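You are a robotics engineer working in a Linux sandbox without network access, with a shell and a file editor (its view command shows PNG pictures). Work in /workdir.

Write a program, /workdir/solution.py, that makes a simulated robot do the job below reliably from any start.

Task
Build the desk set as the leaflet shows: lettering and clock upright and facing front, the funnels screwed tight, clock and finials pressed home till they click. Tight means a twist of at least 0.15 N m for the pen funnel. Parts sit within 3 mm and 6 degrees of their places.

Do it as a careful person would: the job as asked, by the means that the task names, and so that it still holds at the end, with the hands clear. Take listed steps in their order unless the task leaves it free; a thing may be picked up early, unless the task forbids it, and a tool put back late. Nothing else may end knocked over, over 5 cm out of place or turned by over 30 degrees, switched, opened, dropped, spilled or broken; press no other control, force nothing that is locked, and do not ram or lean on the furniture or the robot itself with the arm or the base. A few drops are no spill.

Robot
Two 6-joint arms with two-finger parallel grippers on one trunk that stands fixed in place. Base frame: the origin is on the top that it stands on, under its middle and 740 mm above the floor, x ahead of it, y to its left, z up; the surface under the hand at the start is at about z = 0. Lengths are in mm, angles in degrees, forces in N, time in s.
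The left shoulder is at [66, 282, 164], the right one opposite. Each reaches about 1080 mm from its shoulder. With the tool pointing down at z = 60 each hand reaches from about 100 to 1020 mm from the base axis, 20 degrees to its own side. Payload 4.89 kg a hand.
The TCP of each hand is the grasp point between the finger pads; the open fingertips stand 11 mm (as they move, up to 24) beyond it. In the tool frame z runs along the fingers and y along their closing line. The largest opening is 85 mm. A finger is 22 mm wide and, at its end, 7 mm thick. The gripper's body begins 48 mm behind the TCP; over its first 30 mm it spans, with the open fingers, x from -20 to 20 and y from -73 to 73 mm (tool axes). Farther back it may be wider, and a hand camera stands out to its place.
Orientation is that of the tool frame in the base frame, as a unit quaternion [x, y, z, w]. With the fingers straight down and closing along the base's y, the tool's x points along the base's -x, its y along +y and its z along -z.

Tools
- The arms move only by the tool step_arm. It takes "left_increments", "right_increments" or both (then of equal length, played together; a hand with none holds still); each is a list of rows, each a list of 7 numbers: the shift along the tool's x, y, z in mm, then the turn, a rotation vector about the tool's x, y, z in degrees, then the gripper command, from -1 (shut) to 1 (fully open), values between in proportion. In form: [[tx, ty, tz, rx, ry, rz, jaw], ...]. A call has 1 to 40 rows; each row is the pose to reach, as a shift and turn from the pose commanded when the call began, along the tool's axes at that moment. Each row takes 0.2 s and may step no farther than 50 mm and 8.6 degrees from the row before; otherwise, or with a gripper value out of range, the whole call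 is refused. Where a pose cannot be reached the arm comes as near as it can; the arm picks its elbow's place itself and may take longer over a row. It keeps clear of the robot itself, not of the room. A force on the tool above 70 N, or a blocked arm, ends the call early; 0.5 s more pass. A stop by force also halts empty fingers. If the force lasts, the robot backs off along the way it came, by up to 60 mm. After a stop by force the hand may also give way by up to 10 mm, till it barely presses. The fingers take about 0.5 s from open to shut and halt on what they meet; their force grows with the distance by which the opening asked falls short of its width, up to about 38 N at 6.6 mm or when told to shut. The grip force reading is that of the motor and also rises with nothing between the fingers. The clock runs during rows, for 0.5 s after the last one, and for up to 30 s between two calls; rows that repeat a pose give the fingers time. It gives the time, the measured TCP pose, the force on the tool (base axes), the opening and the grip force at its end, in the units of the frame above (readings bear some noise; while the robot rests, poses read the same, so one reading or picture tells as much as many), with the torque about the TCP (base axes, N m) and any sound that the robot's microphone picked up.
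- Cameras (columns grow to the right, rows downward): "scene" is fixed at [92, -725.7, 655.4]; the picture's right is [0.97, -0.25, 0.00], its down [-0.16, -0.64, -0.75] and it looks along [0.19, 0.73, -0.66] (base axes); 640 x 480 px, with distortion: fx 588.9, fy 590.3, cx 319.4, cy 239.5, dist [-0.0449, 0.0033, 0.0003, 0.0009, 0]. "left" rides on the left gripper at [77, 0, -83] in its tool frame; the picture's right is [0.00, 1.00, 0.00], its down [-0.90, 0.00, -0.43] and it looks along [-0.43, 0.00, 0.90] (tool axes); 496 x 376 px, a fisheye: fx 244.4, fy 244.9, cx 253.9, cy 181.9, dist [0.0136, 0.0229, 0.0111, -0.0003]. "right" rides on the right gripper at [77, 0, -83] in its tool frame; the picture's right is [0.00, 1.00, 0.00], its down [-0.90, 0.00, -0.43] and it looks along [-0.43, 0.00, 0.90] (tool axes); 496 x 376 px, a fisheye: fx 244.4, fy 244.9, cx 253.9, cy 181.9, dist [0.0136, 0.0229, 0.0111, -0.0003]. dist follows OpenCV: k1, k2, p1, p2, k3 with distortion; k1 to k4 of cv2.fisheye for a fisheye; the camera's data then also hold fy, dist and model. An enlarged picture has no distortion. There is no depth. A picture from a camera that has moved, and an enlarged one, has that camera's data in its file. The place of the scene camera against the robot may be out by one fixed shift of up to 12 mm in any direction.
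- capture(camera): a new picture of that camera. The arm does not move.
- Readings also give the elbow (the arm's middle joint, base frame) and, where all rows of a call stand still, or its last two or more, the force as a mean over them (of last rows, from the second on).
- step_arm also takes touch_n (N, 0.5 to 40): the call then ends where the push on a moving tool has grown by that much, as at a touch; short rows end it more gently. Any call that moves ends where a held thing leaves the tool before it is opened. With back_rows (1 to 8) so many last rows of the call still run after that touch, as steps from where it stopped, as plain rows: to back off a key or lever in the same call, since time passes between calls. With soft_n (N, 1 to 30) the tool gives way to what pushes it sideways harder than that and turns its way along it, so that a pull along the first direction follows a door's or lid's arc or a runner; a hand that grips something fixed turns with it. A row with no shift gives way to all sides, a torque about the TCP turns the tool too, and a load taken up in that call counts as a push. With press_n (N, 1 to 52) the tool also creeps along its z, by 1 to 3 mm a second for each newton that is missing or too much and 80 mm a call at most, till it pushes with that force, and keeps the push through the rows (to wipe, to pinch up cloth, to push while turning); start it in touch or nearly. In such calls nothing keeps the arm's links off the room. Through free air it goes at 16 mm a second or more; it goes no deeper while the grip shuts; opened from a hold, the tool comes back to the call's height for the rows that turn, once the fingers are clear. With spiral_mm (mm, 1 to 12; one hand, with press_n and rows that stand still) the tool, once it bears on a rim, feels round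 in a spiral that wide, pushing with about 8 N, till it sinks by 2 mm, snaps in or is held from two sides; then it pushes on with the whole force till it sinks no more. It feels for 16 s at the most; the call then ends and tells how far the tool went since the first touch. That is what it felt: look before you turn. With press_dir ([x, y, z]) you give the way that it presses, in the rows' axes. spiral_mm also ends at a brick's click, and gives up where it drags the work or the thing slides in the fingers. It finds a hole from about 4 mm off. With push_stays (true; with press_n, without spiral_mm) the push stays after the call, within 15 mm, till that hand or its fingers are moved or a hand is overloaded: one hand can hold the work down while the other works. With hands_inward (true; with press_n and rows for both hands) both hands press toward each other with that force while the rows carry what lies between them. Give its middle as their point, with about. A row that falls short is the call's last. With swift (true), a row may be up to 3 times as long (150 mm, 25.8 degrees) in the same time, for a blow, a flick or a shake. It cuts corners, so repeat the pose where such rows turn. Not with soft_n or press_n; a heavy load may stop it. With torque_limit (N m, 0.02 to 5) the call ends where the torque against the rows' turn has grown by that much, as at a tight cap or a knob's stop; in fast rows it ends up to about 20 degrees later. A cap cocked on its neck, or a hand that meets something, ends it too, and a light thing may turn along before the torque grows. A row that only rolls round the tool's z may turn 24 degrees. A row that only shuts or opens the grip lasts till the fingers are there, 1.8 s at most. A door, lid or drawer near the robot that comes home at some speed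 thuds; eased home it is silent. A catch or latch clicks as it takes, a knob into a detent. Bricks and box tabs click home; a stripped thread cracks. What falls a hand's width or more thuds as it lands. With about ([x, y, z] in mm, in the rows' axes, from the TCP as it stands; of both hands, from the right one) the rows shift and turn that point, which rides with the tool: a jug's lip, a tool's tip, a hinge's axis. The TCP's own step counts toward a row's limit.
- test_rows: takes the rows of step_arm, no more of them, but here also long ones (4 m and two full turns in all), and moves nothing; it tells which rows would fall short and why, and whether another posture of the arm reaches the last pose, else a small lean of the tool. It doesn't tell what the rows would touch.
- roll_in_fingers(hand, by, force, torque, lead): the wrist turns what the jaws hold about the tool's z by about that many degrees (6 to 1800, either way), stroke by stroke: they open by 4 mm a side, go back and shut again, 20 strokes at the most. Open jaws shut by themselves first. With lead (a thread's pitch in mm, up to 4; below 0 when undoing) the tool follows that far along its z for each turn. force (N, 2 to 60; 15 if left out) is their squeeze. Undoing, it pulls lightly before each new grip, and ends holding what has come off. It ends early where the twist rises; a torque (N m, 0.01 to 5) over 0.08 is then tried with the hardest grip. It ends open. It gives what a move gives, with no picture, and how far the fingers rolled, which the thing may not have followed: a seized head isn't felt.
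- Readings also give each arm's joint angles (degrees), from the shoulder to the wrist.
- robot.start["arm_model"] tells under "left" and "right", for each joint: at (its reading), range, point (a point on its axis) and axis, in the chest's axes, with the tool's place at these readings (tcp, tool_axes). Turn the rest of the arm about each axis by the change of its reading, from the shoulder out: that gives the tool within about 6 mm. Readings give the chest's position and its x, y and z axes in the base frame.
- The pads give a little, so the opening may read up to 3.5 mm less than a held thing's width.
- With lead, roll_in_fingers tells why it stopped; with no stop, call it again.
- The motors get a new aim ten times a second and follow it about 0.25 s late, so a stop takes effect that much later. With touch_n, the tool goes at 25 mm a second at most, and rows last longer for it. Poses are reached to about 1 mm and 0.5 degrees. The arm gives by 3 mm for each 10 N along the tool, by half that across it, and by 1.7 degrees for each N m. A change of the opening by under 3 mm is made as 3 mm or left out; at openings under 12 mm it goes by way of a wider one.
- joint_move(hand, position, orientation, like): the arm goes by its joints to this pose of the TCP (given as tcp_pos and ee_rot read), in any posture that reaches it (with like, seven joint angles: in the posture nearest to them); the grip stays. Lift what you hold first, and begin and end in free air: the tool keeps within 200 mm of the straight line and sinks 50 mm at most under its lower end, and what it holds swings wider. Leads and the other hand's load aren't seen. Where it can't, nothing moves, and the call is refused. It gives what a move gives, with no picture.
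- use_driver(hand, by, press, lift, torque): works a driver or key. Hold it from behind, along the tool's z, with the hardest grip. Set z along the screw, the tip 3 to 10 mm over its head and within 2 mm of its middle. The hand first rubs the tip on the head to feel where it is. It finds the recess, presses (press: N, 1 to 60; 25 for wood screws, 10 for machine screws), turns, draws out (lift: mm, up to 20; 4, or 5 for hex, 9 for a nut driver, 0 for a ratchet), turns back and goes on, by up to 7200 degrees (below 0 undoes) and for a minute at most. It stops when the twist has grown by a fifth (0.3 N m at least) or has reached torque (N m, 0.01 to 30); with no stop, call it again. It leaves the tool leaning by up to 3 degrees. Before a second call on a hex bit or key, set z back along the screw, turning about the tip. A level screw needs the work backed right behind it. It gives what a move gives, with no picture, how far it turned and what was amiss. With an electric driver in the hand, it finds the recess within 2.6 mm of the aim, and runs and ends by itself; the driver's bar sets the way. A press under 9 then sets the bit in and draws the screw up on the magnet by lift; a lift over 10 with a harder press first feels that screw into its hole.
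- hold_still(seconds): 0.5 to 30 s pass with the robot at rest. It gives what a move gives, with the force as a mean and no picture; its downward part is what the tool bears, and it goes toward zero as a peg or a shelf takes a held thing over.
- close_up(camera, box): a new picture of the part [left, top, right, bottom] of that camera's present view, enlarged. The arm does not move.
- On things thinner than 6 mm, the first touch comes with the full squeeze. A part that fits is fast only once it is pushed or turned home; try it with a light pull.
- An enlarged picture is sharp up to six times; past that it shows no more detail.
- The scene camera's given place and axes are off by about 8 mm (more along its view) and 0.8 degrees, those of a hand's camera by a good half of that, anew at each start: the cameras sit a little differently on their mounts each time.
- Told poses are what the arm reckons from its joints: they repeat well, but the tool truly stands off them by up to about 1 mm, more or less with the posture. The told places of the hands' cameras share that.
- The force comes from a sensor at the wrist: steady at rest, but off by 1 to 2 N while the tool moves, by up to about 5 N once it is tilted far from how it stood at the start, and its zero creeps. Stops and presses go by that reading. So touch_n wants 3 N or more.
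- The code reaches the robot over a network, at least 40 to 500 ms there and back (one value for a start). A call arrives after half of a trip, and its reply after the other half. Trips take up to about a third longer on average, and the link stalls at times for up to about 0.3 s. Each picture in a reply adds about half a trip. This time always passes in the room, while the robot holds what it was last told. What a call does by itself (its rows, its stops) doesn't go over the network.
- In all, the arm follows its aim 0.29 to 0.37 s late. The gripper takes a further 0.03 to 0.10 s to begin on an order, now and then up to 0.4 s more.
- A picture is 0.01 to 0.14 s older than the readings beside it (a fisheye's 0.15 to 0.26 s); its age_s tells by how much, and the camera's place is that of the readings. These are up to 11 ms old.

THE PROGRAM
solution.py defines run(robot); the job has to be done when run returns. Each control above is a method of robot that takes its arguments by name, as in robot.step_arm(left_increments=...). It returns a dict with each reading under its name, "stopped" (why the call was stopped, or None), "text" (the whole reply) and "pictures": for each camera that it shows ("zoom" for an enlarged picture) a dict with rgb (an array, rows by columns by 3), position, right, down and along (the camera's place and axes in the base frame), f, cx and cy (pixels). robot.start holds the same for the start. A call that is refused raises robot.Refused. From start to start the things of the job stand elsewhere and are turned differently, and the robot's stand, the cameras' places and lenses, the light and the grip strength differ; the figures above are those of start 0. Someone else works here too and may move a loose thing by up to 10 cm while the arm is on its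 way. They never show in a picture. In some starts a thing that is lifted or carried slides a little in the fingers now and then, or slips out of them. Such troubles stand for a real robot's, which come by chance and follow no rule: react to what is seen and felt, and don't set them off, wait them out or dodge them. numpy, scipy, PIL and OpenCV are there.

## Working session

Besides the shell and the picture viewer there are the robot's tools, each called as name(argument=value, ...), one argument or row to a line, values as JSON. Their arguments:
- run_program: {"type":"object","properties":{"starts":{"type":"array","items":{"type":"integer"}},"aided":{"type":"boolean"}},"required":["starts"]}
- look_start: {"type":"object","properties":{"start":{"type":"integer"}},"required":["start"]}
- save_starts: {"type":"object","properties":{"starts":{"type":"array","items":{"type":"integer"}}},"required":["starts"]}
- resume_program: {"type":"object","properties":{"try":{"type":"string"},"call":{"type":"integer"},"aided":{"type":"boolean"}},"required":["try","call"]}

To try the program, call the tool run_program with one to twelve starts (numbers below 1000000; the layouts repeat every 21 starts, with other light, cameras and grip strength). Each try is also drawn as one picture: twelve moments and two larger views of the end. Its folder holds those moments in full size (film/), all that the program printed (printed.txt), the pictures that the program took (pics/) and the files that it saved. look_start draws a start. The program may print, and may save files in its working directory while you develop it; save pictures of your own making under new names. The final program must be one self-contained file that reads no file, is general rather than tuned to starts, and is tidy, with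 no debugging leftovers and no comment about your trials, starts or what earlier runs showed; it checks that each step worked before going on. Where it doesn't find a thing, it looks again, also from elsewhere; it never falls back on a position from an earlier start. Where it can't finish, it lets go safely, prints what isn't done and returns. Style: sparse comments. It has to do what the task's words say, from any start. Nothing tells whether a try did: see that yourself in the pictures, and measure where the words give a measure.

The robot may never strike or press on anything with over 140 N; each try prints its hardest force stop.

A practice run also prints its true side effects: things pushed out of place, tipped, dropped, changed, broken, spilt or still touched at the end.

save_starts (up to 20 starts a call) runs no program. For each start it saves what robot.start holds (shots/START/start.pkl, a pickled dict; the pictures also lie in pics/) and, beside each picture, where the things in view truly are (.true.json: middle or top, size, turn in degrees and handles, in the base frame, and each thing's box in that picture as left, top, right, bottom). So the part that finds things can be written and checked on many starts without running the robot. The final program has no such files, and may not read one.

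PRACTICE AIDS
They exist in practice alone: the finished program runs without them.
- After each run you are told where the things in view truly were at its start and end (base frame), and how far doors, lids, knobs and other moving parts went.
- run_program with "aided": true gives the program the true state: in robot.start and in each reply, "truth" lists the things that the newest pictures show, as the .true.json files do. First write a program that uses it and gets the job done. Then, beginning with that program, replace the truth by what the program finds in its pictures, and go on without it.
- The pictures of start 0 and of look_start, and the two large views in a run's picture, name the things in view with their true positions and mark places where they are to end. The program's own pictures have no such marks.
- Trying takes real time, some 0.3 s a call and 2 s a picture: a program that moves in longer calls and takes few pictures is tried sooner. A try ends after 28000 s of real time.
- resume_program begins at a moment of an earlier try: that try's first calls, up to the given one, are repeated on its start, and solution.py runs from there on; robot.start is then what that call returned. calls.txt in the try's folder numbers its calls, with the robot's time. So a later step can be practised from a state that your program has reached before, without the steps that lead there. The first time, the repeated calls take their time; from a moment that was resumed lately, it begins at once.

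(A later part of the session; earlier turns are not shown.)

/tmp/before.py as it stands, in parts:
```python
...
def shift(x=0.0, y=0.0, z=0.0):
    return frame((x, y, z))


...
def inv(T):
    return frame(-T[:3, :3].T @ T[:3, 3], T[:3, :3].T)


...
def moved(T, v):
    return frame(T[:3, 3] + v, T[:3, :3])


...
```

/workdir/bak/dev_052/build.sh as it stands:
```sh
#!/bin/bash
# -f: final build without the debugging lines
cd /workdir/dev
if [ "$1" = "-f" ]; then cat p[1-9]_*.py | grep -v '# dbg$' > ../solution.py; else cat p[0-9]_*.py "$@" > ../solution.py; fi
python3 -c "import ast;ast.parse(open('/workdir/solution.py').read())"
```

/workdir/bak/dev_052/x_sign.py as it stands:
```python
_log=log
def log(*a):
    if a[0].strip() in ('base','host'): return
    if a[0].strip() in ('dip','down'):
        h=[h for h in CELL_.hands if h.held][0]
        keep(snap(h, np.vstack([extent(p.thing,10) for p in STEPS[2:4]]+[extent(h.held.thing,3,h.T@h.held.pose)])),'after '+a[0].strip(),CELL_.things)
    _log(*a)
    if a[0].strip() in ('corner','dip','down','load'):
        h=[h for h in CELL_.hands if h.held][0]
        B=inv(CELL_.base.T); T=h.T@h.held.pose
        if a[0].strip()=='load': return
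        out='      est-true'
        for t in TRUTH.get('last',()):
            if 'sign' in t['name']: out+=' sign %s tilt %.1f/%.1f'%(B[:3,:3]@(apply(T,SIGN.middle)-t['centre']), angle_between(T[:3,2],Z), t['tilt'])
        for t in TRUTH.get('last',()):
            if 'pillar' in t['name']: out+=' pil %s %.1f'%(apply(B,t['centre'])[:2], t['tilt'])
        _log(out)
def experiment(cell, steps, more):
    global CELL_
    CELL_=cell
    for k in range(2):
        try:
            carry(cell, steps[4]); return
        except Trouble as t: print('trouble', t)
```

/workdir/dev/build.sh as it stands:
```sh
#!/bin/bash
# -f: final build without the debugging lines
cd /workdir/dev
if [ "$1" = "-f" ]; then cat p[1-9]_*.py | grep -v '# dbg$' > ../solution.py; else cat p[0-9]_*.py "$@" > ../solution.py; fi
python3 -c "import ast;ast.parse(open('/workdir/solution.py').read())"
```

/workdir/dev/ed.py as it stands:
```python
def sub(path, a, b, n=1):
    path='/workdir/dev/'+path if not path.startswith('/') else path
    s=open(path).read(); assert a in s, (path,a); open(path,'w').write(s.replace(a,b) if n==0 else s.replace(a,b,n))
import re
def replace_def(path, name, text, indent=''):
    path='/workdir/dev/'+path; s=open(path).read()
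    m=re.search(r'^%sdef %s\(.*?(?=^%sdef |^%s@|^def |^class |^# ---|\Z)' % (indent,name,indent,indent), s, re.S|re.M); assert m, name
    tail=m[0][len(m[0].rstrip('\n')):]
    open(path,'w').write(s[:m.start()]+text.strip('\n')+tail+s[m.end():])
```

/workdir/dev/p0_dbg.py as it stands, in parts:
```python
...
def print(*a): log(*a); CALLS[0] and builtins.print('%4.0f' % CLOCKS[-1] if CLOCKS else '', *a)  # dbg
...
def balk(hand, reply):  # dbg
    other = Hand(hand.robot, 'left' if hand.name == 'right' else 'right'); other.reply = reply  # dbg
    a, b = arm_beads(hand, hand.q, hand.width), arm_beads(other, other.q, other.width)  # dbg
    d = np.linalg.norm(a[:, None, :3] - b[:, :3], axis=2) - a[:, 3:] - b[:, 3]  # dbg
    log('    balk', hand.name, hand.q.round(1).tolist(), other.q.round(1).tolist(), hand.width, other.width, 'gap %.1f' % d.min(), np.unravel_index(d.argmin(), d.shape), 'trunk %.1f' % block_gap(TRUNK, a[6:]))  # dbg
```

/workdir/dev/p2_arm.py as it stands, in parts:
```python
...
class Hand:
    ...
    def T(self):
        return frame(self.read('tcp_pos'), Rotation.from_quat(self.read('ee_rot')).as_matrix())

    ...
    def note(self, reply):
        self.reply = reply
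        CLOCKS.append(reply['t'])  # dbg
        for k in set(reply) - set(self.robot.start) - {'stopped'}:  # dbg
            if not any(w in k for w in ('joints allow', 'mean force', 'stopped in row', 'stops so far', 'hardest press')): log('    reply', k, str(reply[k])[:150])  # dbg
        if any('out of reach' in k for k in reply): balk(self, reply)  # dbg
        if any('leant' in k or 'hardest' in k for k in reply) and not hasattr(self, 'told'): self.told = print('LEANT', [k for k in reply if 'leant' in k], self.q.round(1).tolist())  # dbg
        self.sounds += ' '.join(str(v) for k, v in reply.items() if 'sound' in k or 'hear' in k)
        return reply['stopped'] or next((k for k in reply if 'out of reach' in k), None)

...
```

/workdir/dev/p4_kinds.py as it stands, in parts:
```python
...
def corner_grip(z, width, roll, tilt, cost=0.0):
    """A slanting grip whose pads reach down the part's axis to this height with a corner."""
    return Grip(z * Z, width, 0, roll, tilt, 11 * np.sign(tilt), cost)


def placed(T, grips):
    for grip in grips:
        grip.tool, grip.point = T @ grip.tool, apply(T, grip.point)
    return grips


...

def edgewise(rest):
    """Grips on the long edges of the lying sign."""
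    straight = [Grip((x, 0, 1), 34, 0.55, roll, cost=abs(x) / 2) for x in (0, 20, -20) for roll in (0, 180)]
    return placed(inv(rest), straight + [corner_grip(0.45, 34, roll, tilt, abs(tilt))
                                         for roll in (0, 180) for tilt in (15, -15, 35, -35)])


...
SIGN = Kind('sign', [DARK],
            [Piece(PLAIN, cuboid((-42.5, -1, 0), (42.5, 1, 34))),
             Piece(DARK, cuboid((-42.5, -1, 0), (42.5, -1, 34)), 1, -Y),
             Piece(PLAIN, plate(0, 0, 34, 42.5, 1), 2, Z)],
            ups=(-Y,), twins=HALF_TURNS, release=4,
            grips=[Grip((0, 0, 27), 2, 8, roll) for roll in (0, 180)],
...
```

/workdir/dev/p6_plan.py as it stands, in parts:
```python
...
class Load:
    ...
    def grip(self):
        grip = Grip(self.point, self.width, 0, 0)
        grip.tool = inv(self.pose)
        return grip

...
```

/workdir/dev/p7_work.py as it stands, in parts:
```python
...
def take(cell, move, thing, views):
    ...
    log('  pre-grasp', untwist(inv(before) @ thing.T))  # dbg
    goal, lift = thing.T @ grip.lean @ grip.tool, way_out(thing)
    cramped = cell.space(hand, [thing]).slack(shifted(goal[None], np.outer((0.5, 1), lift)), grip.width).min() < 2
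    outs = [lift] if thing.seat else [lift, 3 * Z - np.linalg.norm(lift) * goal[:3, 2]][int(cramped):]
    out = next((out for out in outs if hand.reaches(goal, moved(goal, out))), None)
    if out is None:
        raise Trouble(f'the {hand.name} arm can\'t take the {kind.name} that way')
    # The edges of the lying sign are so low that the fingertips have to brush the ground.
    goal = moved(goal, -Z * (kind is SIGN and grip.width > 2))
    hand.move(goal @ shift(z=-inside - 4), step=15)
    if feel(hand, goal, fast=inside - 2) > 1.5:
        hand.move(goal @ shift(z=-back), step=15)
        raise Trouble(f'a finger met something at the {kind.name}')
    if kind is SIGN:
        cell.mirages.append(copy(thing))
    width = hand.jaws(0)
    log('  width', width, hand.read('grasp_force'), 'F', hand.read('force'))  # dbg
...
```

View /workdir/runs/056_start73/film.png

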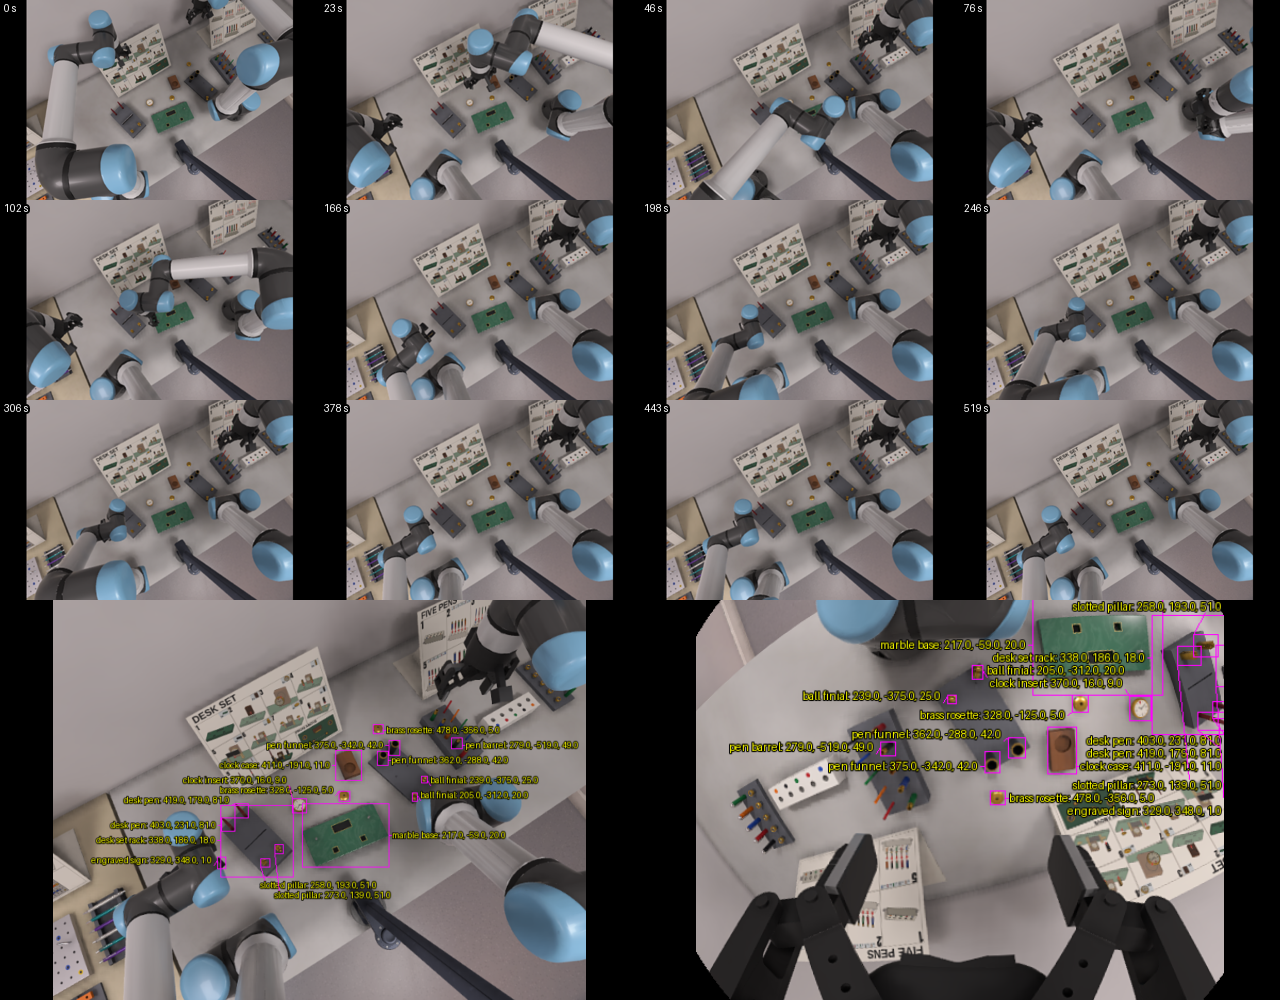

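```bash
cd /workdir; cat dev/x_sign.py; python3 - <<'E'
import sys; sys.path.insert(0,'dev')
from ed import *
replace_def('p4_kinds.py','edgewise','''def edgewise(rest):
    """Grips on the long edges of the lying sign. The pads' corners hold there; their flat ends would ride over."""
    return [grip for x in (0, 20, -20) for grip in placed(inv(rest) @ shift(x), [
        corner_grip(0.45, 34, roll, side * tilt, abs(x) / 2 + abs(tilt - 20) / 2)
        for roll in (0, 180) for side in (1, -1) for tilt in (15, 25, 35)])]
''')
sub('p7_work.py',"goal = moved(goal, -Z * (kind is SIGN and grip.width > 2))","goal = moved(goal, -1.3 * Z * (kind is SIGN and grip.width > 2))")
sub('p2_arm.py',"        if any('out of reach' in k for k in reply): balk(self, reply)  # dbg\n","        if any('out of reach' in k for k in reply): balk(self, reply)  # dbg\n        if 'force' in (reply['stopped'] or '') or 'block' in (reply['stopped'] or ''): print('FORCE', self.name, reply['stopped'][:200], self.T[:3, 3])  # dbg\n")
E
grep -n "^def edgewise" -A8 dev/p4_kinds.py; sed -n 420,900p dev/p7_work.py
```

```text
_fit_part, DROPPED = fit_part, []
def fit_part(cell, move, thing, place):
    if thing.kind is SIGN and not DROPPED:
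        DROPPED.append(1)
        hand = move.hand
        draw = np.random.default_rng(int(abs(cell.base.T[0, 3]) / 3) + SEED)
        where = WHERE[draw.integers(len(WHERE))]
        lean = draw.choice(LEANS)
        if where == 'lift':
            poses = [moved(hand.T, draw.uniform(0, 20) * Z + np.r_[draw.normal(0, 3, 2), 0]) @ turn(X, lean / 10)]
        elif where == 'way':
            f = draw.uniform(0.15, 0.95)
            p = hand.T[:3, 3] * (1 - f) + f * place.goal(cell.base)[:3, 3]
            poses = [frame(np.r_[p[:2], z], hand.T[:3, :3]) @ turn(Z, draw.uniform(-40, 40)) for z in (150, 170, 200, 230)]
        else:
            poses = [frame(spot + 70 * Z, hand.T[:3, :3]) @ turn(Z, draw.uniform(-40, 40)) @ turn(X, lean) for spot in free_spots(cell, thing)]
        for pose in poses:
            try:
                if cell.space(hand).slack(pose, 20, hand.held.beads()) < 2: continue
                cell.travel(hand, pose)
                break
            except Trouble as t:
                print('mess', t)
        print('dropping', where, lean, hand.T[:3, 3].round())
        hand.jaws(12)
        hand.move(moved(hand.T, 30 * Z))
        hand.jaws(0)
    return _fit_part(cell, move, thing, place)
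SEED, WHERE, LEANS = 0, ['table'], [20, -20]
TROUBLES = 6
SKIP = ('clock case', 'clock', 'finial', 'rosette', 'funnel', 'pen')
87:def edgewise(rest):
88-    """Grips on the long edges of the lying sign. The pads' corners hold there; their flat ends would ride over."""
89-    return [grip for x in (0, 20, -20) for grip in placed(inv(rest) @ shift(x), [
90-        corner_grip(0.45, 34, roll, side * tilt, abs(x) / 2 + abs(tilt - 20) / 2)
91-        for roll in (0, 180) for side in (1, -1) for tilt in (15, 25, 35)])]
92-
93-
94-def tipped(rest, back):
95-    """The lean of the lying sign once its top edge is raised, and moved so far back."""
    keep(views[-1], f'{thing.kind.name} near', cell.things)  # dbg
    if not hand.reaches(moved(seated(), 2 * way)):
        raise Trouble(f'the {hand.name} arm can\'t fit the {thing.kind.name} that way')
    return seated(), way, views


def approach(hand, place, goal, way):
    """Brings the part to 2 mm before its mouth; returns the push that the sensor reads there in free air."""
    free = -hand.read('force') @ way
    for gap, options in (6, {'touch_n': 6}), (2, {}):
        why = hand.move(moved(goal, -way * (place.depth + gap)), step=8, **options)
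        tare = -hand.read('force') @ way
        log('  above', untwist(inv(moved(goal, -way * (place.depth + gap))) @ hand.T), 'push %.1f' % (tare - free))  # dbg
        hand.held.unsure = tare > free + 5
        if why or hand.held.unsure:
            raise Trouble(f'the {place.kind.name} was stopped before its seat')
    return tare


def push(hand, way, newtons, rows=8, **options):
    return hand.play([hand.T] * rows, press_n=float(np.clip(newtons, 1, 50)),
                     press_dir=(way @ hand.T[:3, :3]).tolist(), **options)


def slide_in(hand, place, goal, way, catch=0.0):
    """Lets the part slide under a light push that gives way sideways, till it is so near its seat or stuck."""
    tare, before, searched = approach(hand, place, goal, way), np.inf, False
    while (left := short_of(hand, goal, way)) > catch + 1.5:
        if left < before - 1:
            push(hand, way, tare + 9, int(7 + left / 3), soft_n=1)
        elif left > max(place.depth - 2.5, catch + 2) and not searched:
            push(hand, way, tare + 9, spiral_mm=3)
            searched = True
        else:
            break
        before = left
        log('  slid', hand.reply['stopped'], searched, 'short %.2f' % short_of(hand, goal, way), untwist(inv(goal) @ hand.T), 'F', hand.read('force'), hand.sounds)  # dbg
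    if left > catch + max(3, 0.4 * place.depth):
        raise Trouble(f'the {place.kind.name} does not go in')
    return tare


def together(cell, shifts):
    """Shifts both hands at once, slowly; returns whether both got there."""
    n, rows = int(max(map(np.linalg.norm, shifts.values())) / 0.6) + 1, {}
    for hand, v in shifts.items():
        rows.update(hand.rows([moved(hand.T, v * min(k / n, 1)) for k in range(1, n + 3)], hand.asked))
    reply = cell.robot.step_arm(**rows)
    return not any([hand.note(reply) for hand in shifts])


def press_clock(cell, hand, place, goal, way):
    """The other hand backs the case while this one presses the clock till it clicks."""
    helper, known = cell.other(hand), len(hand.refused)

    def backs(pose):
        try:
            return (cell.drive(helper, moved(pose, 3 * way + 30 * Z), 0)
                    and not helper.move(moved(pose, 3 * way), step=6, touch_n=5)
                    and helper.reaches(moved(pose, -3 * way)) and hand.reaches(moved(goal, 5 * way)))
        except Trouble:
            return False

    prop = next((pose for _, pose in props(cell, hand, place.hosts[0].thing, [goal])[0][:12] if backs(pose)), None)
    del hand.refused[known:]
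    try:
        if prop is None:
            raise Trouble('the other hand does not get behind the clock case')
        tare = approach(hand, place, goal, way)
        for _ in range(3):
            hand.play(line(hand.T, moved(hand.T, (short_of(hand, goal, way) - 0.5) * way), 1.0), soft_n=1, touch_n=8)
            log('  entered', 'short %.2f' % short_of(hand, goal, way), -hand.read('force') @ way - tare, (hand.T - goal)[:3, 3], hand.read('force'), way, helper.read('force'))  # dbg
            if short_of(hand, goal, way) < 3 or -hand.read('force') @ way > tare + 6:
                break
        if short_of(hand, goal, way) > 4:
            raise Trouble('the clock does not go in')
        helper.move(moved(prop, -3 * way), step=0.8, touch_n=4)
        strokes = 0
        while CLICK not in hand.sounds and strokes < 12 and -hand.read('force') @ way < tare + 36:
            strokes += 1
            if not together(cell, {hand: 1.5 * way, helper: -1.2 * way}) or short_of(hand, goal, way) > 5:
                break
            log('  squeeze', 'short %.2f' % short_of(hand, goal, way), -hand.read('force') @ way - tare, helper.read('force') @ way, hand.sounds)  # dbg
        for _ in range(strokes):
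            squeeze = min(-hand.read('force') @ way - tare, helper.read('force') @ way)
            if squeeze <= 4.5:
                break
            together(cell, {hand: -0.3 * squeeze * way, helper: 0.3 * squeeze * way})
            log('  eased', 'short %.2f' % short_of(hand, goal, way), -hand.read('force') @ way - tare, helper.read('force') @ way)  # dbg
    finally:
        helper.play([moved(helper.T, 4 * way), moved(helper.T, 5 * way + 15 * Z), moved(helper.T, 5 * way + 45 * Z)])
    if CLICK not in hand.sounds:
        raise Trouble('the clock did not click')


def press_finial(hand, place, goal, way):
    push(hand, way, slide_in(hand, place, goal, way, 1.5) + 22)
    log('  press', hand.reply['stopped'], untwist(inv(goal) @ hand.T), hand.read('force'), hand.sounds)  # dbg


def press_ball(hand, top):
    """A finial that slid in the fingers instead of clicking is pressed on its ball with the shut fingertips."""
    width, goal = hand.asked, frame(top, hand.T[:3, :3]) @ shift(z=-tip(0))
    hand.move(moved(goal, 12 * Z), step=10)
    hand.jaws(0)
    tare = hand.read('force')[2]
    if feel(hand, moved(goal, -2 * Z), 4.0, 1.0, 6) > 1:
        push(hand, -Z, tare + 32)
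        log('  ball', hand.reply['stopped'], untwist(inv(goal) @ hand.T), hand.read('force'), hand.sounds)  # dbg
    hand.move(moved(goal, 12 * Z), step=5)
    hand.jaws(width)
    if CLICK not in hand.sounds:
        raise Trouble('the finial did not click')


def screw_funnel(hand, place, goal, way):
    slide_in(hand, place, goal, way, 5)
    grasp = hand.width

    def roll(by, **options):
        why = hand.note(hand.robot.roll_in_fingers(hand=hand.name, by=by, force=30,
                                                   lead=np.sign(by) * PITCH, **options))
        log('  roll', why, untwist(inv(goal) @ hand.T), hand.width)  # dbg
        return why or ''

    why = next(filter(None, (roll(1800, torque=TIGHT) for _ in range(4))), '')
    if 'twist' not in why or short_of(hand, goal, way) > 3:
        for _ in range(3):
            if roll(-1800) or hand.width < grasp + 2:
                break
        hand.jaws(0)
        raise Trouble('the funnel did not come tight on its seat')


def gauge_sign(cell, hand, place):
    """How much farther than thought the sign hangs out of the fingers, found by setting it down on a pillar's pin."""
    load, level = hand.held, place.goal(cell.base)[:3, :3]
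    under_pads = apply(inv(load.pose), (0, 0, 0)) * X
    goals = [frame(apply(host.thing.T, PILLAR.high * Z), level) @ frame(-under_pads) @ inv(load.pose)
             for host in place.hosts]
    goal = max(goals, key=lambda goal: cell.space(hand, as_it_is=True).slack(goal, 2))
    if hand.move(moved(goal, 22 * Z), step=15):
        raise Trouble('the hand does not get over the pillar')
    hang = feel(hand, moved(goal, -16 * Z), 3.5, 0.8) - 15.5
    hand.move(moved(hand.T, 12 * Z))
    log('  gauge', hang)  # dbg
    if hang < -14.5:
        raise Trouble('the sign does not meet the pin')
    return hang


def slot_sign(cell, hand, place, views):
    """The slots have no lead-in, so the corner under the camera goes in first, then the other, each lined up by eye."""
    load, sign = hand.held, hand.held.thing
    near = int(np.sign(load.pose[0, 0]))
    area = np.vstack([extent(host.thing, 2) for host in place.hosts])

    def mouths(end):
        middle = place.goal(cell.base) @ shift(z=place.depth)
        return middle @ shift(apply(inv(middle) @ place.hosts[end > 0].thing.T, (5, 0, 52))[0] - end * 41)

    def aim(end, lean, reach, height, aside=0.0):
        near_corner = shift(near * reach, aside * (end == near), height) @ turn(Z, end * aside / 1.48 * (end != near))
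        return mouths(end) @ near_corner @ turn(Y, near * lean) @ shift(-near * 42.5) @ inv(load.pose)

    def corner(end):
        return apply(inv(mouths(end)) @ hand.T @ load.pose, (end * 42.5, 0, 0))

    def line_up(end, pose, aside):
        for _ in range(3):
            goal = aim(end, *pose, aside)
            hand.play([moved(goal, 3 * Z), moved(goal, 1.5 * Z), goal])
            view = snap(hand, np.vstack([area, extent(sign, 3, hand.T @ load.pose)]))
            if end == near:
                centre_sign(hand, view)
                log('  upper', corner_errors(hand, load.pose, corner_rays(view, load.pose)))  # dbg
                if abs(corner_errors(hand, load.pose, corner_rays(view, load.pose))[0]) > 1:
                    raise Trouble('the sign slid in the fingers')
            refit_seat(cell, place, views + [view])
            keep(view, 'sign corner', cell.things)  # dbg
            log('  corner', end, aside, corner(end))  # dbg
            if abs(corner(end)[1] - aside) < 0.25 and corner(end)[2] < 4:
                break

    def dips(end):
        depth, hinge = corner(end)[2] + 3.5, hand.T @ load.pose @ shift(near * 42.5)
        goal = moved(hand.T, -depth * Z) if end == near else hinge @ turn(Y, -near * depth / 1.48) @ inv(hinge) @ hand.T
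        why = hand.play(line(hand.T, goal, 0.5, 0.3), touch_n=3)
        log('  dip', why and why[:18], corner(end), hand.read('force'), hand.read('wrist_torque'))  # dbg
        return not why or corner(end)[2] < -1.8

    check_sign(hand, views[-1], gauge_sign(cell, hand, place))
    hand.move(aim(near, 9.5, 41, 14), step=15)
    for end, pose in (near, (9.5, 41, 2)), (-near, (5, 42.9, -5.4)):
        for aside in 0, 0.55, -0.55, 0, 1.1, -1.1, 1.6, -1.6:
            line_up(end, pose, aside)
            if dips(end):
                break
        else:
            raise Trouble('the sign does not find its slots')
        if end == near:
            hand.move(aim(end, 9.5, 41.3, -5.4))
    goal = aim(-near, 0, 42.8, -place.depth)
    hand.move(moved(goal, (place.depth - 11) * Z), step=2, touch_n=4)
    for _ in range(3):
        if not hand.play(line(hand.T, goal, 2.0), soft_n=1, touch_n=5) or short_of(hand, goal, -Z) <= 3:
            break
    log('  down', untwist(inv(goal) @ hand.T), hand.read('force'))  # dbg
    if short_of(hand, goal, -Z) > 12:
        raise Trouble('the sign does not go down')


def judge(cell, place, view):
    """What the view tells of the part in its place; where it shows the part, the part's pose is set."""
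    thing, goal = place.thing, place.goal(cell.base)
    if thing.kind is SIGN and abs(unit(view.camera[:3, 3] - thing.middle) @ goal[:3, 1]) < 0.25:
        return UNCLEAR
    before, thing.T = thing.T, goal
    keep(view, f'{thing.kind.name} done', cell.things)  # dbg
    T, share = fit(thing, [view], (0.5, 0.5, 1.5, 1.5, 1.5, 2), cell.things, FINE)
    pivot = frame(thing.pivot)
    for lean in (0, 8, -8) if thing.kind in (CASE, CASED_CLOCK) else (0,):
        thing.T = goal @ pivot @ turn(X, lean) @ inv(pivot)
        far, far_share = fit(thing, [view], (1, 1, 5, 4, 4, 2), cell.things, WIDE[2:] + FINE)
        if far_share > max(share + 0.15, 0.55) and angle_between(far[:3, 2], goal[:3, 2]) < 18:
            T, share = far, far_share
    thing.T, off = goal, untwist(inv(goal @ pivot) @ T @ pivot)
    colour = cover(view, thing, goal, backdrop(view, thing, cell.things))
    log('  verify', thing.kind.name, off, 'share %.2f' % share, 'cover', colour and round(colour, 2))  # dbg
    if share < 0.4:
        thing.T = before
        return GONE if colour is not None and colour < 0.2 else UNCLEAR
    thing.T = T
    degrees = {PEN: 8, CASED_CLOCK: 2.6}.get(thing.kind, 5)
    return HOME if np.linalg.norm(off[:3]) < 2.8 and np.linalg.norm(off[3:]) < degrees else ASKEW


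def verify(cell, hand, place, view=None, free=True):
    """Looks at the part in its place, from more sides if need be; two looks must speak against it.

    A part that is gone is forgotten. One that sits askew counts as loose again if it is free to be lifted.
    """
    thing, looks = place.thing, [judge(cell, place, view)] if view else []
    for turned in 90, 20, 160:
        if HOME in looks:
            break
        try:
            vantage(cell, hand, thing.middle, cell.base.T @ turn(Z, turned) @ DOWN, 110, 70)
        except Trouble:
            continue
        view = snap(hand, extent(thing, 30))
        refit_base(cell, [view])
        looks.append(judge(cell, place, view))
    against = [look for look in looks if look in (ASKEW, GONE)]
    verdict = HOME if HOME in looks else min(against) if len(against) > 1 else UNCLEAR
    thing.fitted = verdict != GONE and not (verdict == ASKEW and free)
    if not thing.fitted:
        place.thing = None
    elif verdict == ASKEW:
        print(f'The {thing.kind.name} looks askew, but can no longer be moved.')
    if verdict == GONE:
        cell.things.remove(thing)
    elif thing.fitted and verdict != HOME:
        thing.T = place.goal(cell.base)
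    return verdict


def onlooker(cell):
    return min(cell.hands, key=lambda hand: (bool(hand.held), hand.arm.mirror[1] * cell.base.T[1, 3]))


def inspect(cell, steps):
    """Looks over the parts that were fitted; returns whether they all still are."""
    hand, fitted = onlooker(cell), [place for place in steps if place.thing]
    if fitted:
        vantage(cell, hand, apply(cell.base.T, (0, 0, 50)), cell.base.T @ turn(Z, 90) @ DOWN, 90, 190)
        view = snap(hand, np.vstack([extent(place.thing, 15) for place in fitted]))
        refit_base(cell, [view])
    for place in fitted:
        if all(host.thing for host in place.hosts):
            verify(cell, hand, place, view, free=place.kind in (CASE, CASED_CLOCK, PEN))
        else:
            cell.things.remove(place.thing)
            place.thing = None
    return all(place.thing for place in fitted)


def find_seated(cell, place):
    """A part that is nowhere else to be seen may have slid into its place. If not made fast yet, it stays loose."""
    thing = place.thing = Thing(place.kind, place.goal(cell.base), place.sunk, cell.base)
    cell.things.append(thing)
    if verify(cell, onlooker(cell), place, free=place.kind is not CLOCK) in (GONE, UNCLEAR):
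        place.thing, cell.things = None, [t for t in cell.things if t is not thing]
        raise Lost(f'no {place.kind.name} is to be seen')
    if place.kind in (FINIAL, FUNNEL):
        place.thing, thing.fitted = None, False


def unite(cell, steps):
    """Once the clock has clicked in, it and its case are one part."""
    case, clock = steps[0], steps.pop(1)
    cell.things.remove(clock.thing)
    case.kind = case.thing.kind = CASED_CLOCK
    verify(cell, onlooker(cell), case)


def fit_part(cell, move, thing, place):
    hand, kind = move.hand, thing.kind
    goal, way, views = bring(cell, move, thing, place)
    hand.sounds = ''
    try:
        if kind is SIGN:
            slot_sign(cell, hand, place, views)
        elif kind is CLOCK:
            press_clock(cell, hand, place, goal, way)
        else:
            {FINIAL: press_finial, FUNNEL: screw_funnel}.get(kind, slide_in)(hand, place, goal, way)
    except Trouble:
        if CLICK not in hand.sounds or kind not in (CLOCK, FINIAL):
            if hand.move(moved(hand.T, -way * (place.standoff - short_of(hand, goal, way))), step=5, touch_n=9):
                let_go(hand, move.grip.width + kind.release)
                raise Lost(f'the {kind.name} is stuck')
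            raise
    let_go(hand, move.grip.width + kind.release, max(RETREAT, between_fingers(kind, move.grip) * (kind is PEN) + 8))
    thing.sunk, thing.seat = place.sunk, cell.base
    if kind is FINIAL and CLICK not in hand.sounds:
        thing.T[2, 3] = place.goal(cell.base)[2, 3]
        press_ball(hand, apply(thing.T, FINIAL.high * Z))
    thing.fitted, place.thing = True, thing
    verdict = verify(cell, hand, place, snap(hand, extent(thing, 10)), free=kind not in (CLOCK, FINIAL, FUNNEL))
    if not thing.fitted:
        raise (Lost if verdict == GONE else Trouble)(f'the {kind.name} is not in its place')
    for hand in cell.hands:
        hand.refused.clear()


# ---------------------------------------------------------------- the job

CARRIES, TROUBLES = 80, 25
TROUBLES = 8  # dbg


def choose(cell, place):
    """Picks the handiest loose part for the place and looks at it; returns it, the move and the views."""
    (_, move), thing = min(((plan(cell, t, place), t) for t in cell.loose(place.kind)), key=lambda p: p[0][0])
    views = []
    for _ in range(2):
        hand = move.hand if move else cell.hands[int(thing.middle[1] < 0)]
        if views and views[0].hand is hand:
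            break
        views = examine(cell, hand, thing, thing.T @ move.grip.tool if move else DOWN)
        move = plan(cell, thing, place, prefer=hand)[1]
    while not move and cell.daring < 18:
        cell.daring += 6
        move = plan(cell, thing, place)[1]
    if not move:
        cell.daring = 0
        raise Lost(f'there is no way to take the {thing.kind.name}')
    log(place.kind.name, move.hand.name, 'tilt %.0f' % angle_between(-move.grip.tool[:3, 2], Z), 'to', 'place' if move.rest is None else move.rest[:3, 3])  # dbg
    return thing, move, views


def put_aside(cell, hand):
    """Lowers whatever the hand holds to a bare spot on the table and lets go."""
    thing = hand.held.thing
    for spot in free_spots(cell, thing):
        R = frame(R=hand.T[:3, :3])
        low = moved(R, spot - Z * min(apply(R @ hand.held.pose, thing.kind.points)[:, 2].min(), -30))
        try:
            cell.travel(hand, moved(low, 50 * Z))
        except Trouble:
            continue
        hand.move(moved(low, -30 * Z), step=4, touch_n=4)
        let_go(hand, hand.width + 16, 50)
        break


def carry(cell, place):
    """One carry of a part, to its place or to where it can be taken better."""
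    hand = next((hand for hand in cell.hands if hand.held), None)
    if hand:
        thing = hand.held.thing
        thing.T = hand.T @ hand.held.pose
        move = None if hand.held.unsure or thing.kind is not place.kind else plan(cell, thing, place)[1]
        if not move:
            put_aside(cell, hand)
            raise Lost(f'the {thing.kind.name} had to be put down')
    else:
        thing, move, views = choose(cell, place)
        take(cell, move, thing, views)
    mark(cell, STEPS, 'held ' + thing.kind.name)  # dbg
    if STOP == thing.kind.name: raise SystemExit  # dbg
    if move.rest is None:
        move.hand.held.attempts += 1
        fit_part(cell, move, thing, place)
        cell.tried.clear()
    else:
        lay_down(cell, move, thing)
        del cell.tried[len(cell.tried) - (hand is None):]
    cell.daring = 0


def dropped(cell):
    """Forgets loads that are gone; returns whether there was one."""
    gone = False
    for hand in cell.hands:
        load, hand.held = hand.held, None
        if load and hand.jaws(0) < EMPTY:
            load.thing.holder, gone = None, True
        else:
            hand.held = load
    return gone


def build(cell, steps):
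    """Works through the steps, looking round afresh whenever something is amiss; returns whether all is done."""
    unsure, troubles = True, 0
    if RESUME: unsure = False  # dbg
    for _ in range(CARRIES):
        try:
            if unsure:
                survey(cell, steps)
                if make_room(cell):
                    continue
            unsure = False
            if steps[1].kind is CLOCK and steps[1].thing:
                unite(cell, steps)
                unsure = not steps[0].thing
                continue
            place = next((place for place in steps if not place.thing), None)
            if SKIP: place = next((place for place in steps if not place.thing and place.kind.name not in SKIP), None) or exit()  # dbg
            if not place:
                if inspect(cell, steps):
                    return True
                raise Lost('a part is no longer in its place')
            mark(cell, steps, place.kind.name)  # dbg
            (carry if cell.loose(place.kind) else find_seated)(cell, place)
        except (Trouble, cell.robot.Refused) as trouble:
            print(f'Trying again: {trouble}.')
            troubles += 1
            unsure = dropped(cell) or unsure or isinstance(trouble, Lost)
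            if troubles > TROUBLES:
                break
    return False


def run(robot):
    robot = Counted(robot)  # dbg
    cell, steps = Cell(robot), places()
    globals()["STEPS"] = steps  # dbg
    if RESUME: more = restore(cell, steps)  # dbg
    if RESUME and 'experiment' in globals(): return experiment(cell, steps, more)  # dbg
    for hand in cell.hands:
        if RESUME: break  # dbg
        hand.move(moved(hand.T, Z * max(0, 340 - hand.T[2, 3])))
    done = build(cell, steps)
    for hand in cell.hands:
        try:
            if hand.held:
                put_aside(cell, hand)
            if hand.T[2, 3] < 260:
                cell.park(hand, PARKS)
        except Trouble as trouble:
            print(f'The {hand.name} hand could not withdraw: {trouble}.')
    left = [place.kind.name for place in steps if not place.thing] or ['the last check']
    print('The desk set is built.' if done else f'Not done: {", ".join(left)}.')
```

```bash
cd /workdir; sed -i "s/^SEED, WHERE, LEANS = .*/SEED, WHERE, LEANS = 1, ['table', 'way', 'way'], [20, -20]/" dev/x_sign.py; dev/build.sh x_sign.py
```

```text
(no output)
```

run_program(
  starts=[69,71,74,79],
  aided=true,
)

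```text
start 69: the program ran to its end; ended at 751 s after 338 calls; force stops 0; side effects: none; picture: runs/057_start69/film.png
truly, at the start (base frame, mm): marble base middle [275.0, -20.0, 20.0], turned -90.0 degrees; brass rosette middle [155.0, -130.0, 5.0], turned 92.0 degrees; desk pen middle [401.0, 274.0, 81.0], turned -73.0 degrees; slotted pillar middle [257.0, 233.0, 51.0], turned -73.0 degrees; brass rosette middle [392.0, -376.0, 5.0], turned 126.0 degrees; desk pen middle [418.0, 223.0, 81.0], turned -73.0 degrees; slotted pillar middle [273.0, 179.0, 51.0], turned -163.0 degrees; engraved sign middle [336.0, 227.0, 41.0], turned -73.0 degrees; clock case middle [420.0, -10.0, 11.0], turned 101.0 degrees; pen funnel middle [418.0, -219.0, 42.0], turned -86.0 degrees; ball finial middle [294.0, -235.0, 20.0], turned 37.0 degrees; pen funnel middle [422.0, -275.0, 42.0], turned -86.0 degrees; ball finial middle [282.0, -284.0, 25.0], turned -86.0 degrees; clock insert middle [139.0, -38.0, 9.0], turned 92.0 degrees; desk set leaflet middle [613.0, -106.0, 133.0], turned -86.0 degrees; trim board middle [350.0, -251.0, 11.0], turned -86.0 degrees
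truly, at the end (base frame, mm): marble base middle [275.0, -20.0, 20.0], turned -90.0 degrees; brass rosette middle [155.0, -130.0, 5.0], turned 92.0 degrees; desk pen middle [401.0, 274.0, 81.0], turned -73.0 degrees; slotted pillar middle [241.0, -66.0, 39.0], turned 90.0 degrees; brass rosette middle [392.0, -376.0, 5.0], turned 126.0 degrees; desk pen middle [418.0, 223.0, 81.0], turned -73.0 degrees; slotted pillar middle [241.0, 26.0, 39.0], turned -90.0 degrees; engraved sign middle [314.0, 178.0, 53.0], turned -61.0 degrees; clock case middle [420.0, -10.0, 11.0], turned 101.0 degrees; pen funnel middle [418.0, -219.0, 42.0], turned -86.0 degrees; ball finial middle [294.0, -235.0, 20.0], turned 37.0 degrees; pen funnel middle [422.0, -275.0, 42.0], turned -86.0 degrees; ball finial middle [282.0, -284.0, 25.0], turned -86.0 degrees; clock insert middle [139.0, -38.0, 9.0], turned 92.0 degrees; pen barrel middle [279.0, -469.0, 49.0], turned -90.0 degrees; pen barrel middle [319.0, -469.0, 49.0], turned -90.0 degrees
 261 dropping way -20 [315. 176. 150.]
 266 Trying again: the sign slipped.
 340 Trying again: the sign is not where it was.
 431 Trying again: there is no way to take the sign.
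 530 Trying again: there is no way to take the sign.
 606 Trying again: the sign is not where it was.
 675 Trying again: the sign is not where it was.
 742 Trying again: there is no way to take the sign.
 750 Not done: clock case, clock, sign, finial, finial, rosette, rosette, funnel, funnel, pen, pen.

start 71: the program ran to its end; ended at 1030 s after 493 calls; force stops 0; side effects: none; picture: runs/057_start71/film.png
truly, at the start (base frame, mm): marble base middle [193.0, -59.0, 20.0], turned 86.0 degrees; brass rosette middle [381.0, -363.0, 14.0], turned -98.0 degrees; desk pen middle [388.0, 242.0, 81.0], turned -70.0 degrees; slotted pillar middle [247.0, 192.0, 51.0], turned -70.0 degrees; brass rosette middle [166.0, -310.0, 5.0], turned 95.0 degrees; desk pen middle [409.0, 192.0, 81.0], turned -70.0 degrees; slotted pillar middle [266.0, 139.0, 51.0], turned -160.0 degrees; engraved sign middle [327.0, 191.0, 41.0], turned -70.0 degrees; clock case middle [340.0, -104.0, 11.0], turned 19.0 degrees; pen funnel middle [423.0, -264.0, 42.0], turned -78.0 degrees; ball finial middle [287.0, -294.0, 25.0], turned -78.0 degrees; pen funnel middle [435.0, -319.0, 42.0], turned -78.0 degrees; ball finial middle [286.0, -364.0, 19.0], turned -155.0 degrees; clock insert middle [438.0, 31.0, 9.0], turned 10.0 degrees; pen refill middle [400.0, -572.0, 55.0], turned -90.0 degrees; pen barrel middle [399.0, -519.0, 49.0], turned -90.0 degrees
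truly, at the end (base frame, mm): marble base middle [193.0, -59.0, 20.0], turned 86.0 degrees; brass rosette middle [381.0, -363.0, 14.0], turned -98.0 degrees; desk pen middle [388.0, 242.0, 81.0], turned -70.0 degrees; slotted pillar middle [230.0, -16.0, 39.0], turned -94.0 degrees; brass rosette middle [166.0, -310.0, 5.0], turned 95.0 degrees; desk pen middle [409.0, 191.0, 81.0], turned -70.0 degrees; slotted pillar middle [223.0, -108.0, 39.0], turned 86.0 degrees; engraved sign middle [269.0, 47.0, 17.0], turned -56.0 degrees; clock case middle [340.0, -104.0, 11.0], turned 19.0 degrees; pen funnel middle [423.0, -264.0, 42.0], turned -78.0 degrees; ball finial middle [287.0, -294.0, 25.0], turned -78.0 degrees; pen funnel middle [435.0, -319.0, 42.0], turned -78.0 degrees; ball finial middle [286.0, -364.0, 19.0], turned -155.0 degrees; clock insert middle [438.0, 31.0, 9.0], turned 10.0 degrees; pen barrel middle [279.0, -519.0, 49.0], turned -90.0 degrees; pen barrel middle [319.0, -519.0, 49.0], turned -90.0 degrees
 264 dropping way -20 [268.  47. 170.]
 268 Trying again: the sign slipped.
 350 Trying again: the sign is not where it was.
 426 Trying again: the sign is not where it was.
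 554 Trying again: the sign is not where it was.
 711 Trying again: no sign is to be seen.
 867 Trying again: no sign is to be seen.
1025 Trying again: no sign is to be seen.
1030 Not done: clock case, clock, sign, finial, finial, rosette, rosette, funnel, funnel, pen, pen.

start 74: the program ran to its end; ended at 1432 s after 702 calls; force stops 0; side effects: none; picture: runs/057_start74/film.png
truly, at the start (base frame, mm): marble base middle [179.0, -93.0, 20.0], turned -92.0 degrees; brass rosette middle [350.0, -393.0, 5.0], turned 143.0 degrees; desk pen middle [325.0, 189.0, 81.0], turned -92.0 degrees; slotted pillar middle [175.0, 196.0, 51.0], turned -92.0 degrees; brass rosette middle [413.0, -82.0, 5.0], turned 108.0 degrees; desk pen middle [325.0, 135.0, 81.0], turned -92.0 degrees; slotted pillar middle [173.0, 140.0, 51.0], turned 178.0 degrees; engraved sign middle [249.0, 166.0, 41.0], turned -92.0 degrees; clock case middle [315.0, -101.0, 11.0], turned -27.0 degrees; pen funnel middle [447.0, -248.0, 23.0], turned -80.0 degrees; ball finial middle [294.0, -259.0, 25.0], turned -91.0 degrees; pen funnel middle [433.0, -318.0, 42.0], turned -91.0 degrees; ball finial middle [293.0, -315.0, 25.0], turned -91.0 degrees; clock insert middle [398.0, 17.0, 9.0], turned 108.0 degrees; desk set leaflet middle [561.0, 55.0, 133.0], turned -91.0 degrees; pen barrel middle [399.0, -519.0, 49.0], turned -90.0 degrees
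truly, at the end (base frame, mm): marble base middle [179.0, -93.0, 20.0], turned -92.0 degrees; brass rosette middle [350.0, -393.0, 5.0], turned 143.0 degrees; desk pen middle [331.0, 168.0, 81.0], turned -92.0 degrees; slotted pillar middle [144.0, -138.0, 39.0], turned 89.0 degrees; brass rosette middle [413.0, -82.0, 5.0], turned 108.0 degrees; desk pen middle [330.0, 121.0, 81.0], turned -92.0 degrees; slotted pillar middle [147.0, -45.0, 39.0], turned -92.0 degrees; engraved sign middle [145.0, -91.0, 43.0], turned -92.0 degrees; clock case middle [315.0, -101.0, 11.0], turned -27.0 degrees; pen funnel middle [447.0, -248.0, 23.0], turned -80.0 degrees; ball finial middle [294.0, -259.0, 25.0], turned -91.0 degrees; pen funnel middle [433.0, -318.0, 42.0], turned -91.0 degrees; ball finial middle [293.0, -315.0, 25.0], turned -91.0 degrees; clock insert middle [398.0, 17.0, 9.0], turned 108.0 degrees; desk set rack middle [253.0, 146.0, 18.0], turned -91.0 degrees; trim board middle [364.0, -288.0, 11.0], turned -91.0 degrees
 255 dropping table 20 [287. 308.  69.]
 260 Trying again: the sign slipped.
 353 FORCE right stopped in row 5 (right hand): the force on the tool changed by as much as was asked; the commanded pose now lies on the row's line, as far along as the tool got [193.9 118.6  62.2]
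 502 FORCE left stopped in row 5 (left hand): the force on the tool changed by as much as was asked; the commanded pose now lies on the row's line, as far along as the tool got [230.6 117.4  61.4]
1044 FORCE left stopped in row 5 (left hand): the force on the tool changed by as much as was asked; the commanded pose now lies on the row's line, as far along as the tool got [271.5 115.4  61.3]
1075 Trying again: the sign slipped.
1138 Trying again: the sign is not where it was.
1402 FORCE right stopped in row 31 (right hand): the force on the tool changed by as much as was asked; the commanded pose now lies on the row's line, as far along as the tool got [146.3 -43.6 118.6]

start 79: the program ran to its end; ended at 794 s after 358 calls; force stops 0; side effects: none; picture: runs/057_start79/film.png
truly, at the start (base frame, mm): marble base middle [147.0, 172.0, 20.0], turned -155.0 degrees; brass rosette middle [380.0, 136.0, 5.0], turned 100.0 degrees; desk pen middle [367.0, 485.0, 81.0], turned -52.0 degrees; slotted pillar middle [247.0, 394.0, 51.0], turned -52.0 degrees; brass rosette middle [190.0, -40.0, 5.0], turned 45.0 degrees; desk pen middle [402.0, 444.0, 81.0], turned -52.0 degrees; slotted pillar middle [282.0, 350.0, 51.0], turned -142.0 degrees; engraved sign middle [324.0, 418.0, 41.0], turned -52.0 degrees; clock case middle [179.0, -167.0, 11.0], turned 44.0 degrees; pen funnel middle [417.0, 3.0, 42.0], turned -94.0 degrees; ball finial middle [277.0, 13.0, 25.0], turned -94.0 degrees; pen funnel middle [424.0, -60.0, 23.0], turned 121.0 degrees; ball finial middle [287.0, -44.0, 19.0], turned 147.0 degrees; clock insert middle [531.0, 470.0, 9.0], turned 164.0 degrees; desk set leaflet middle [615.0, 61.0, 133.0], turned -91.0 degrees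; trim board middle [345.0, -20.0, 11.0], turned -94.0 degrees
truly, at the end (base frame, mm): marble base middle [146.0, 172.0, 20.0], turned -178.0 degrees; brass rosette middle [380.0, 136.0, 5.0], turned 100.0 degrees; desk pen middle [367.0, 485.0, 81.0], turned -52.0 degrees; slotted pillar middle [98.0, 204.0, 39.0], turned 2.0 degrees; brass rosette middle [190.0, -40.0, 5.0], turned 45.0 degrees; desk pen middle [402.0, 444.0, 81.0], turned -52.0 degrees; slotted pillar middle [191.0, 207.0, 39.0], turned -178.0 degrees; engraved sign middle [405.0, 324.0, 1.0], turned -59.0 degrees; clock case middle [179.0, -167.0, 11.0], turned 44.0 degrees; pen funnel middle [417.0, 3.0, 42.0], turned -94.0 degrees; ball finial middle [277.0, 13.0, 25.0], turned -94.0 degrees; pen funnel middle [424.0, -60.0, 23.0], turned 121.0 degrees; ball finial middle [287.0, -44.0, 19.0], turned 147.0 degrees; clock insert middle [531.0, 470.0, 9.0], turned 164.0 degrees; pen refill middle [279.0, -322.0, 55.0], turned -90.0 degrees; pen refill middle [239.0, -322.0, 55.0], turned -90.0 degrees
 145 FORCE right stopped in row 6 (right hand): the force on the tool changed by as much as was asked; the commanded pose now lies on the row's line, as far along as the tool got [158.  149.2  42.6]
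 419 dropping table 20 [417. 308.  70.]
 424 Trying again: the sign slipped.
 527 Trying again: the sign slipped.
 623 Trying again: the sign did not come with the fingers.
 703 Trying again: the sign is not where it was.
 783 Trying again: the right hand finds no place to look from.
 786 Trying again: the right hand finds no place to look from.
 788 Trying again: the right hand finds no place to look from.
 794 Not done: clock case, clock, sign, finial, finial, rosette, rosette, funnel, funnel, pen, pen.
```

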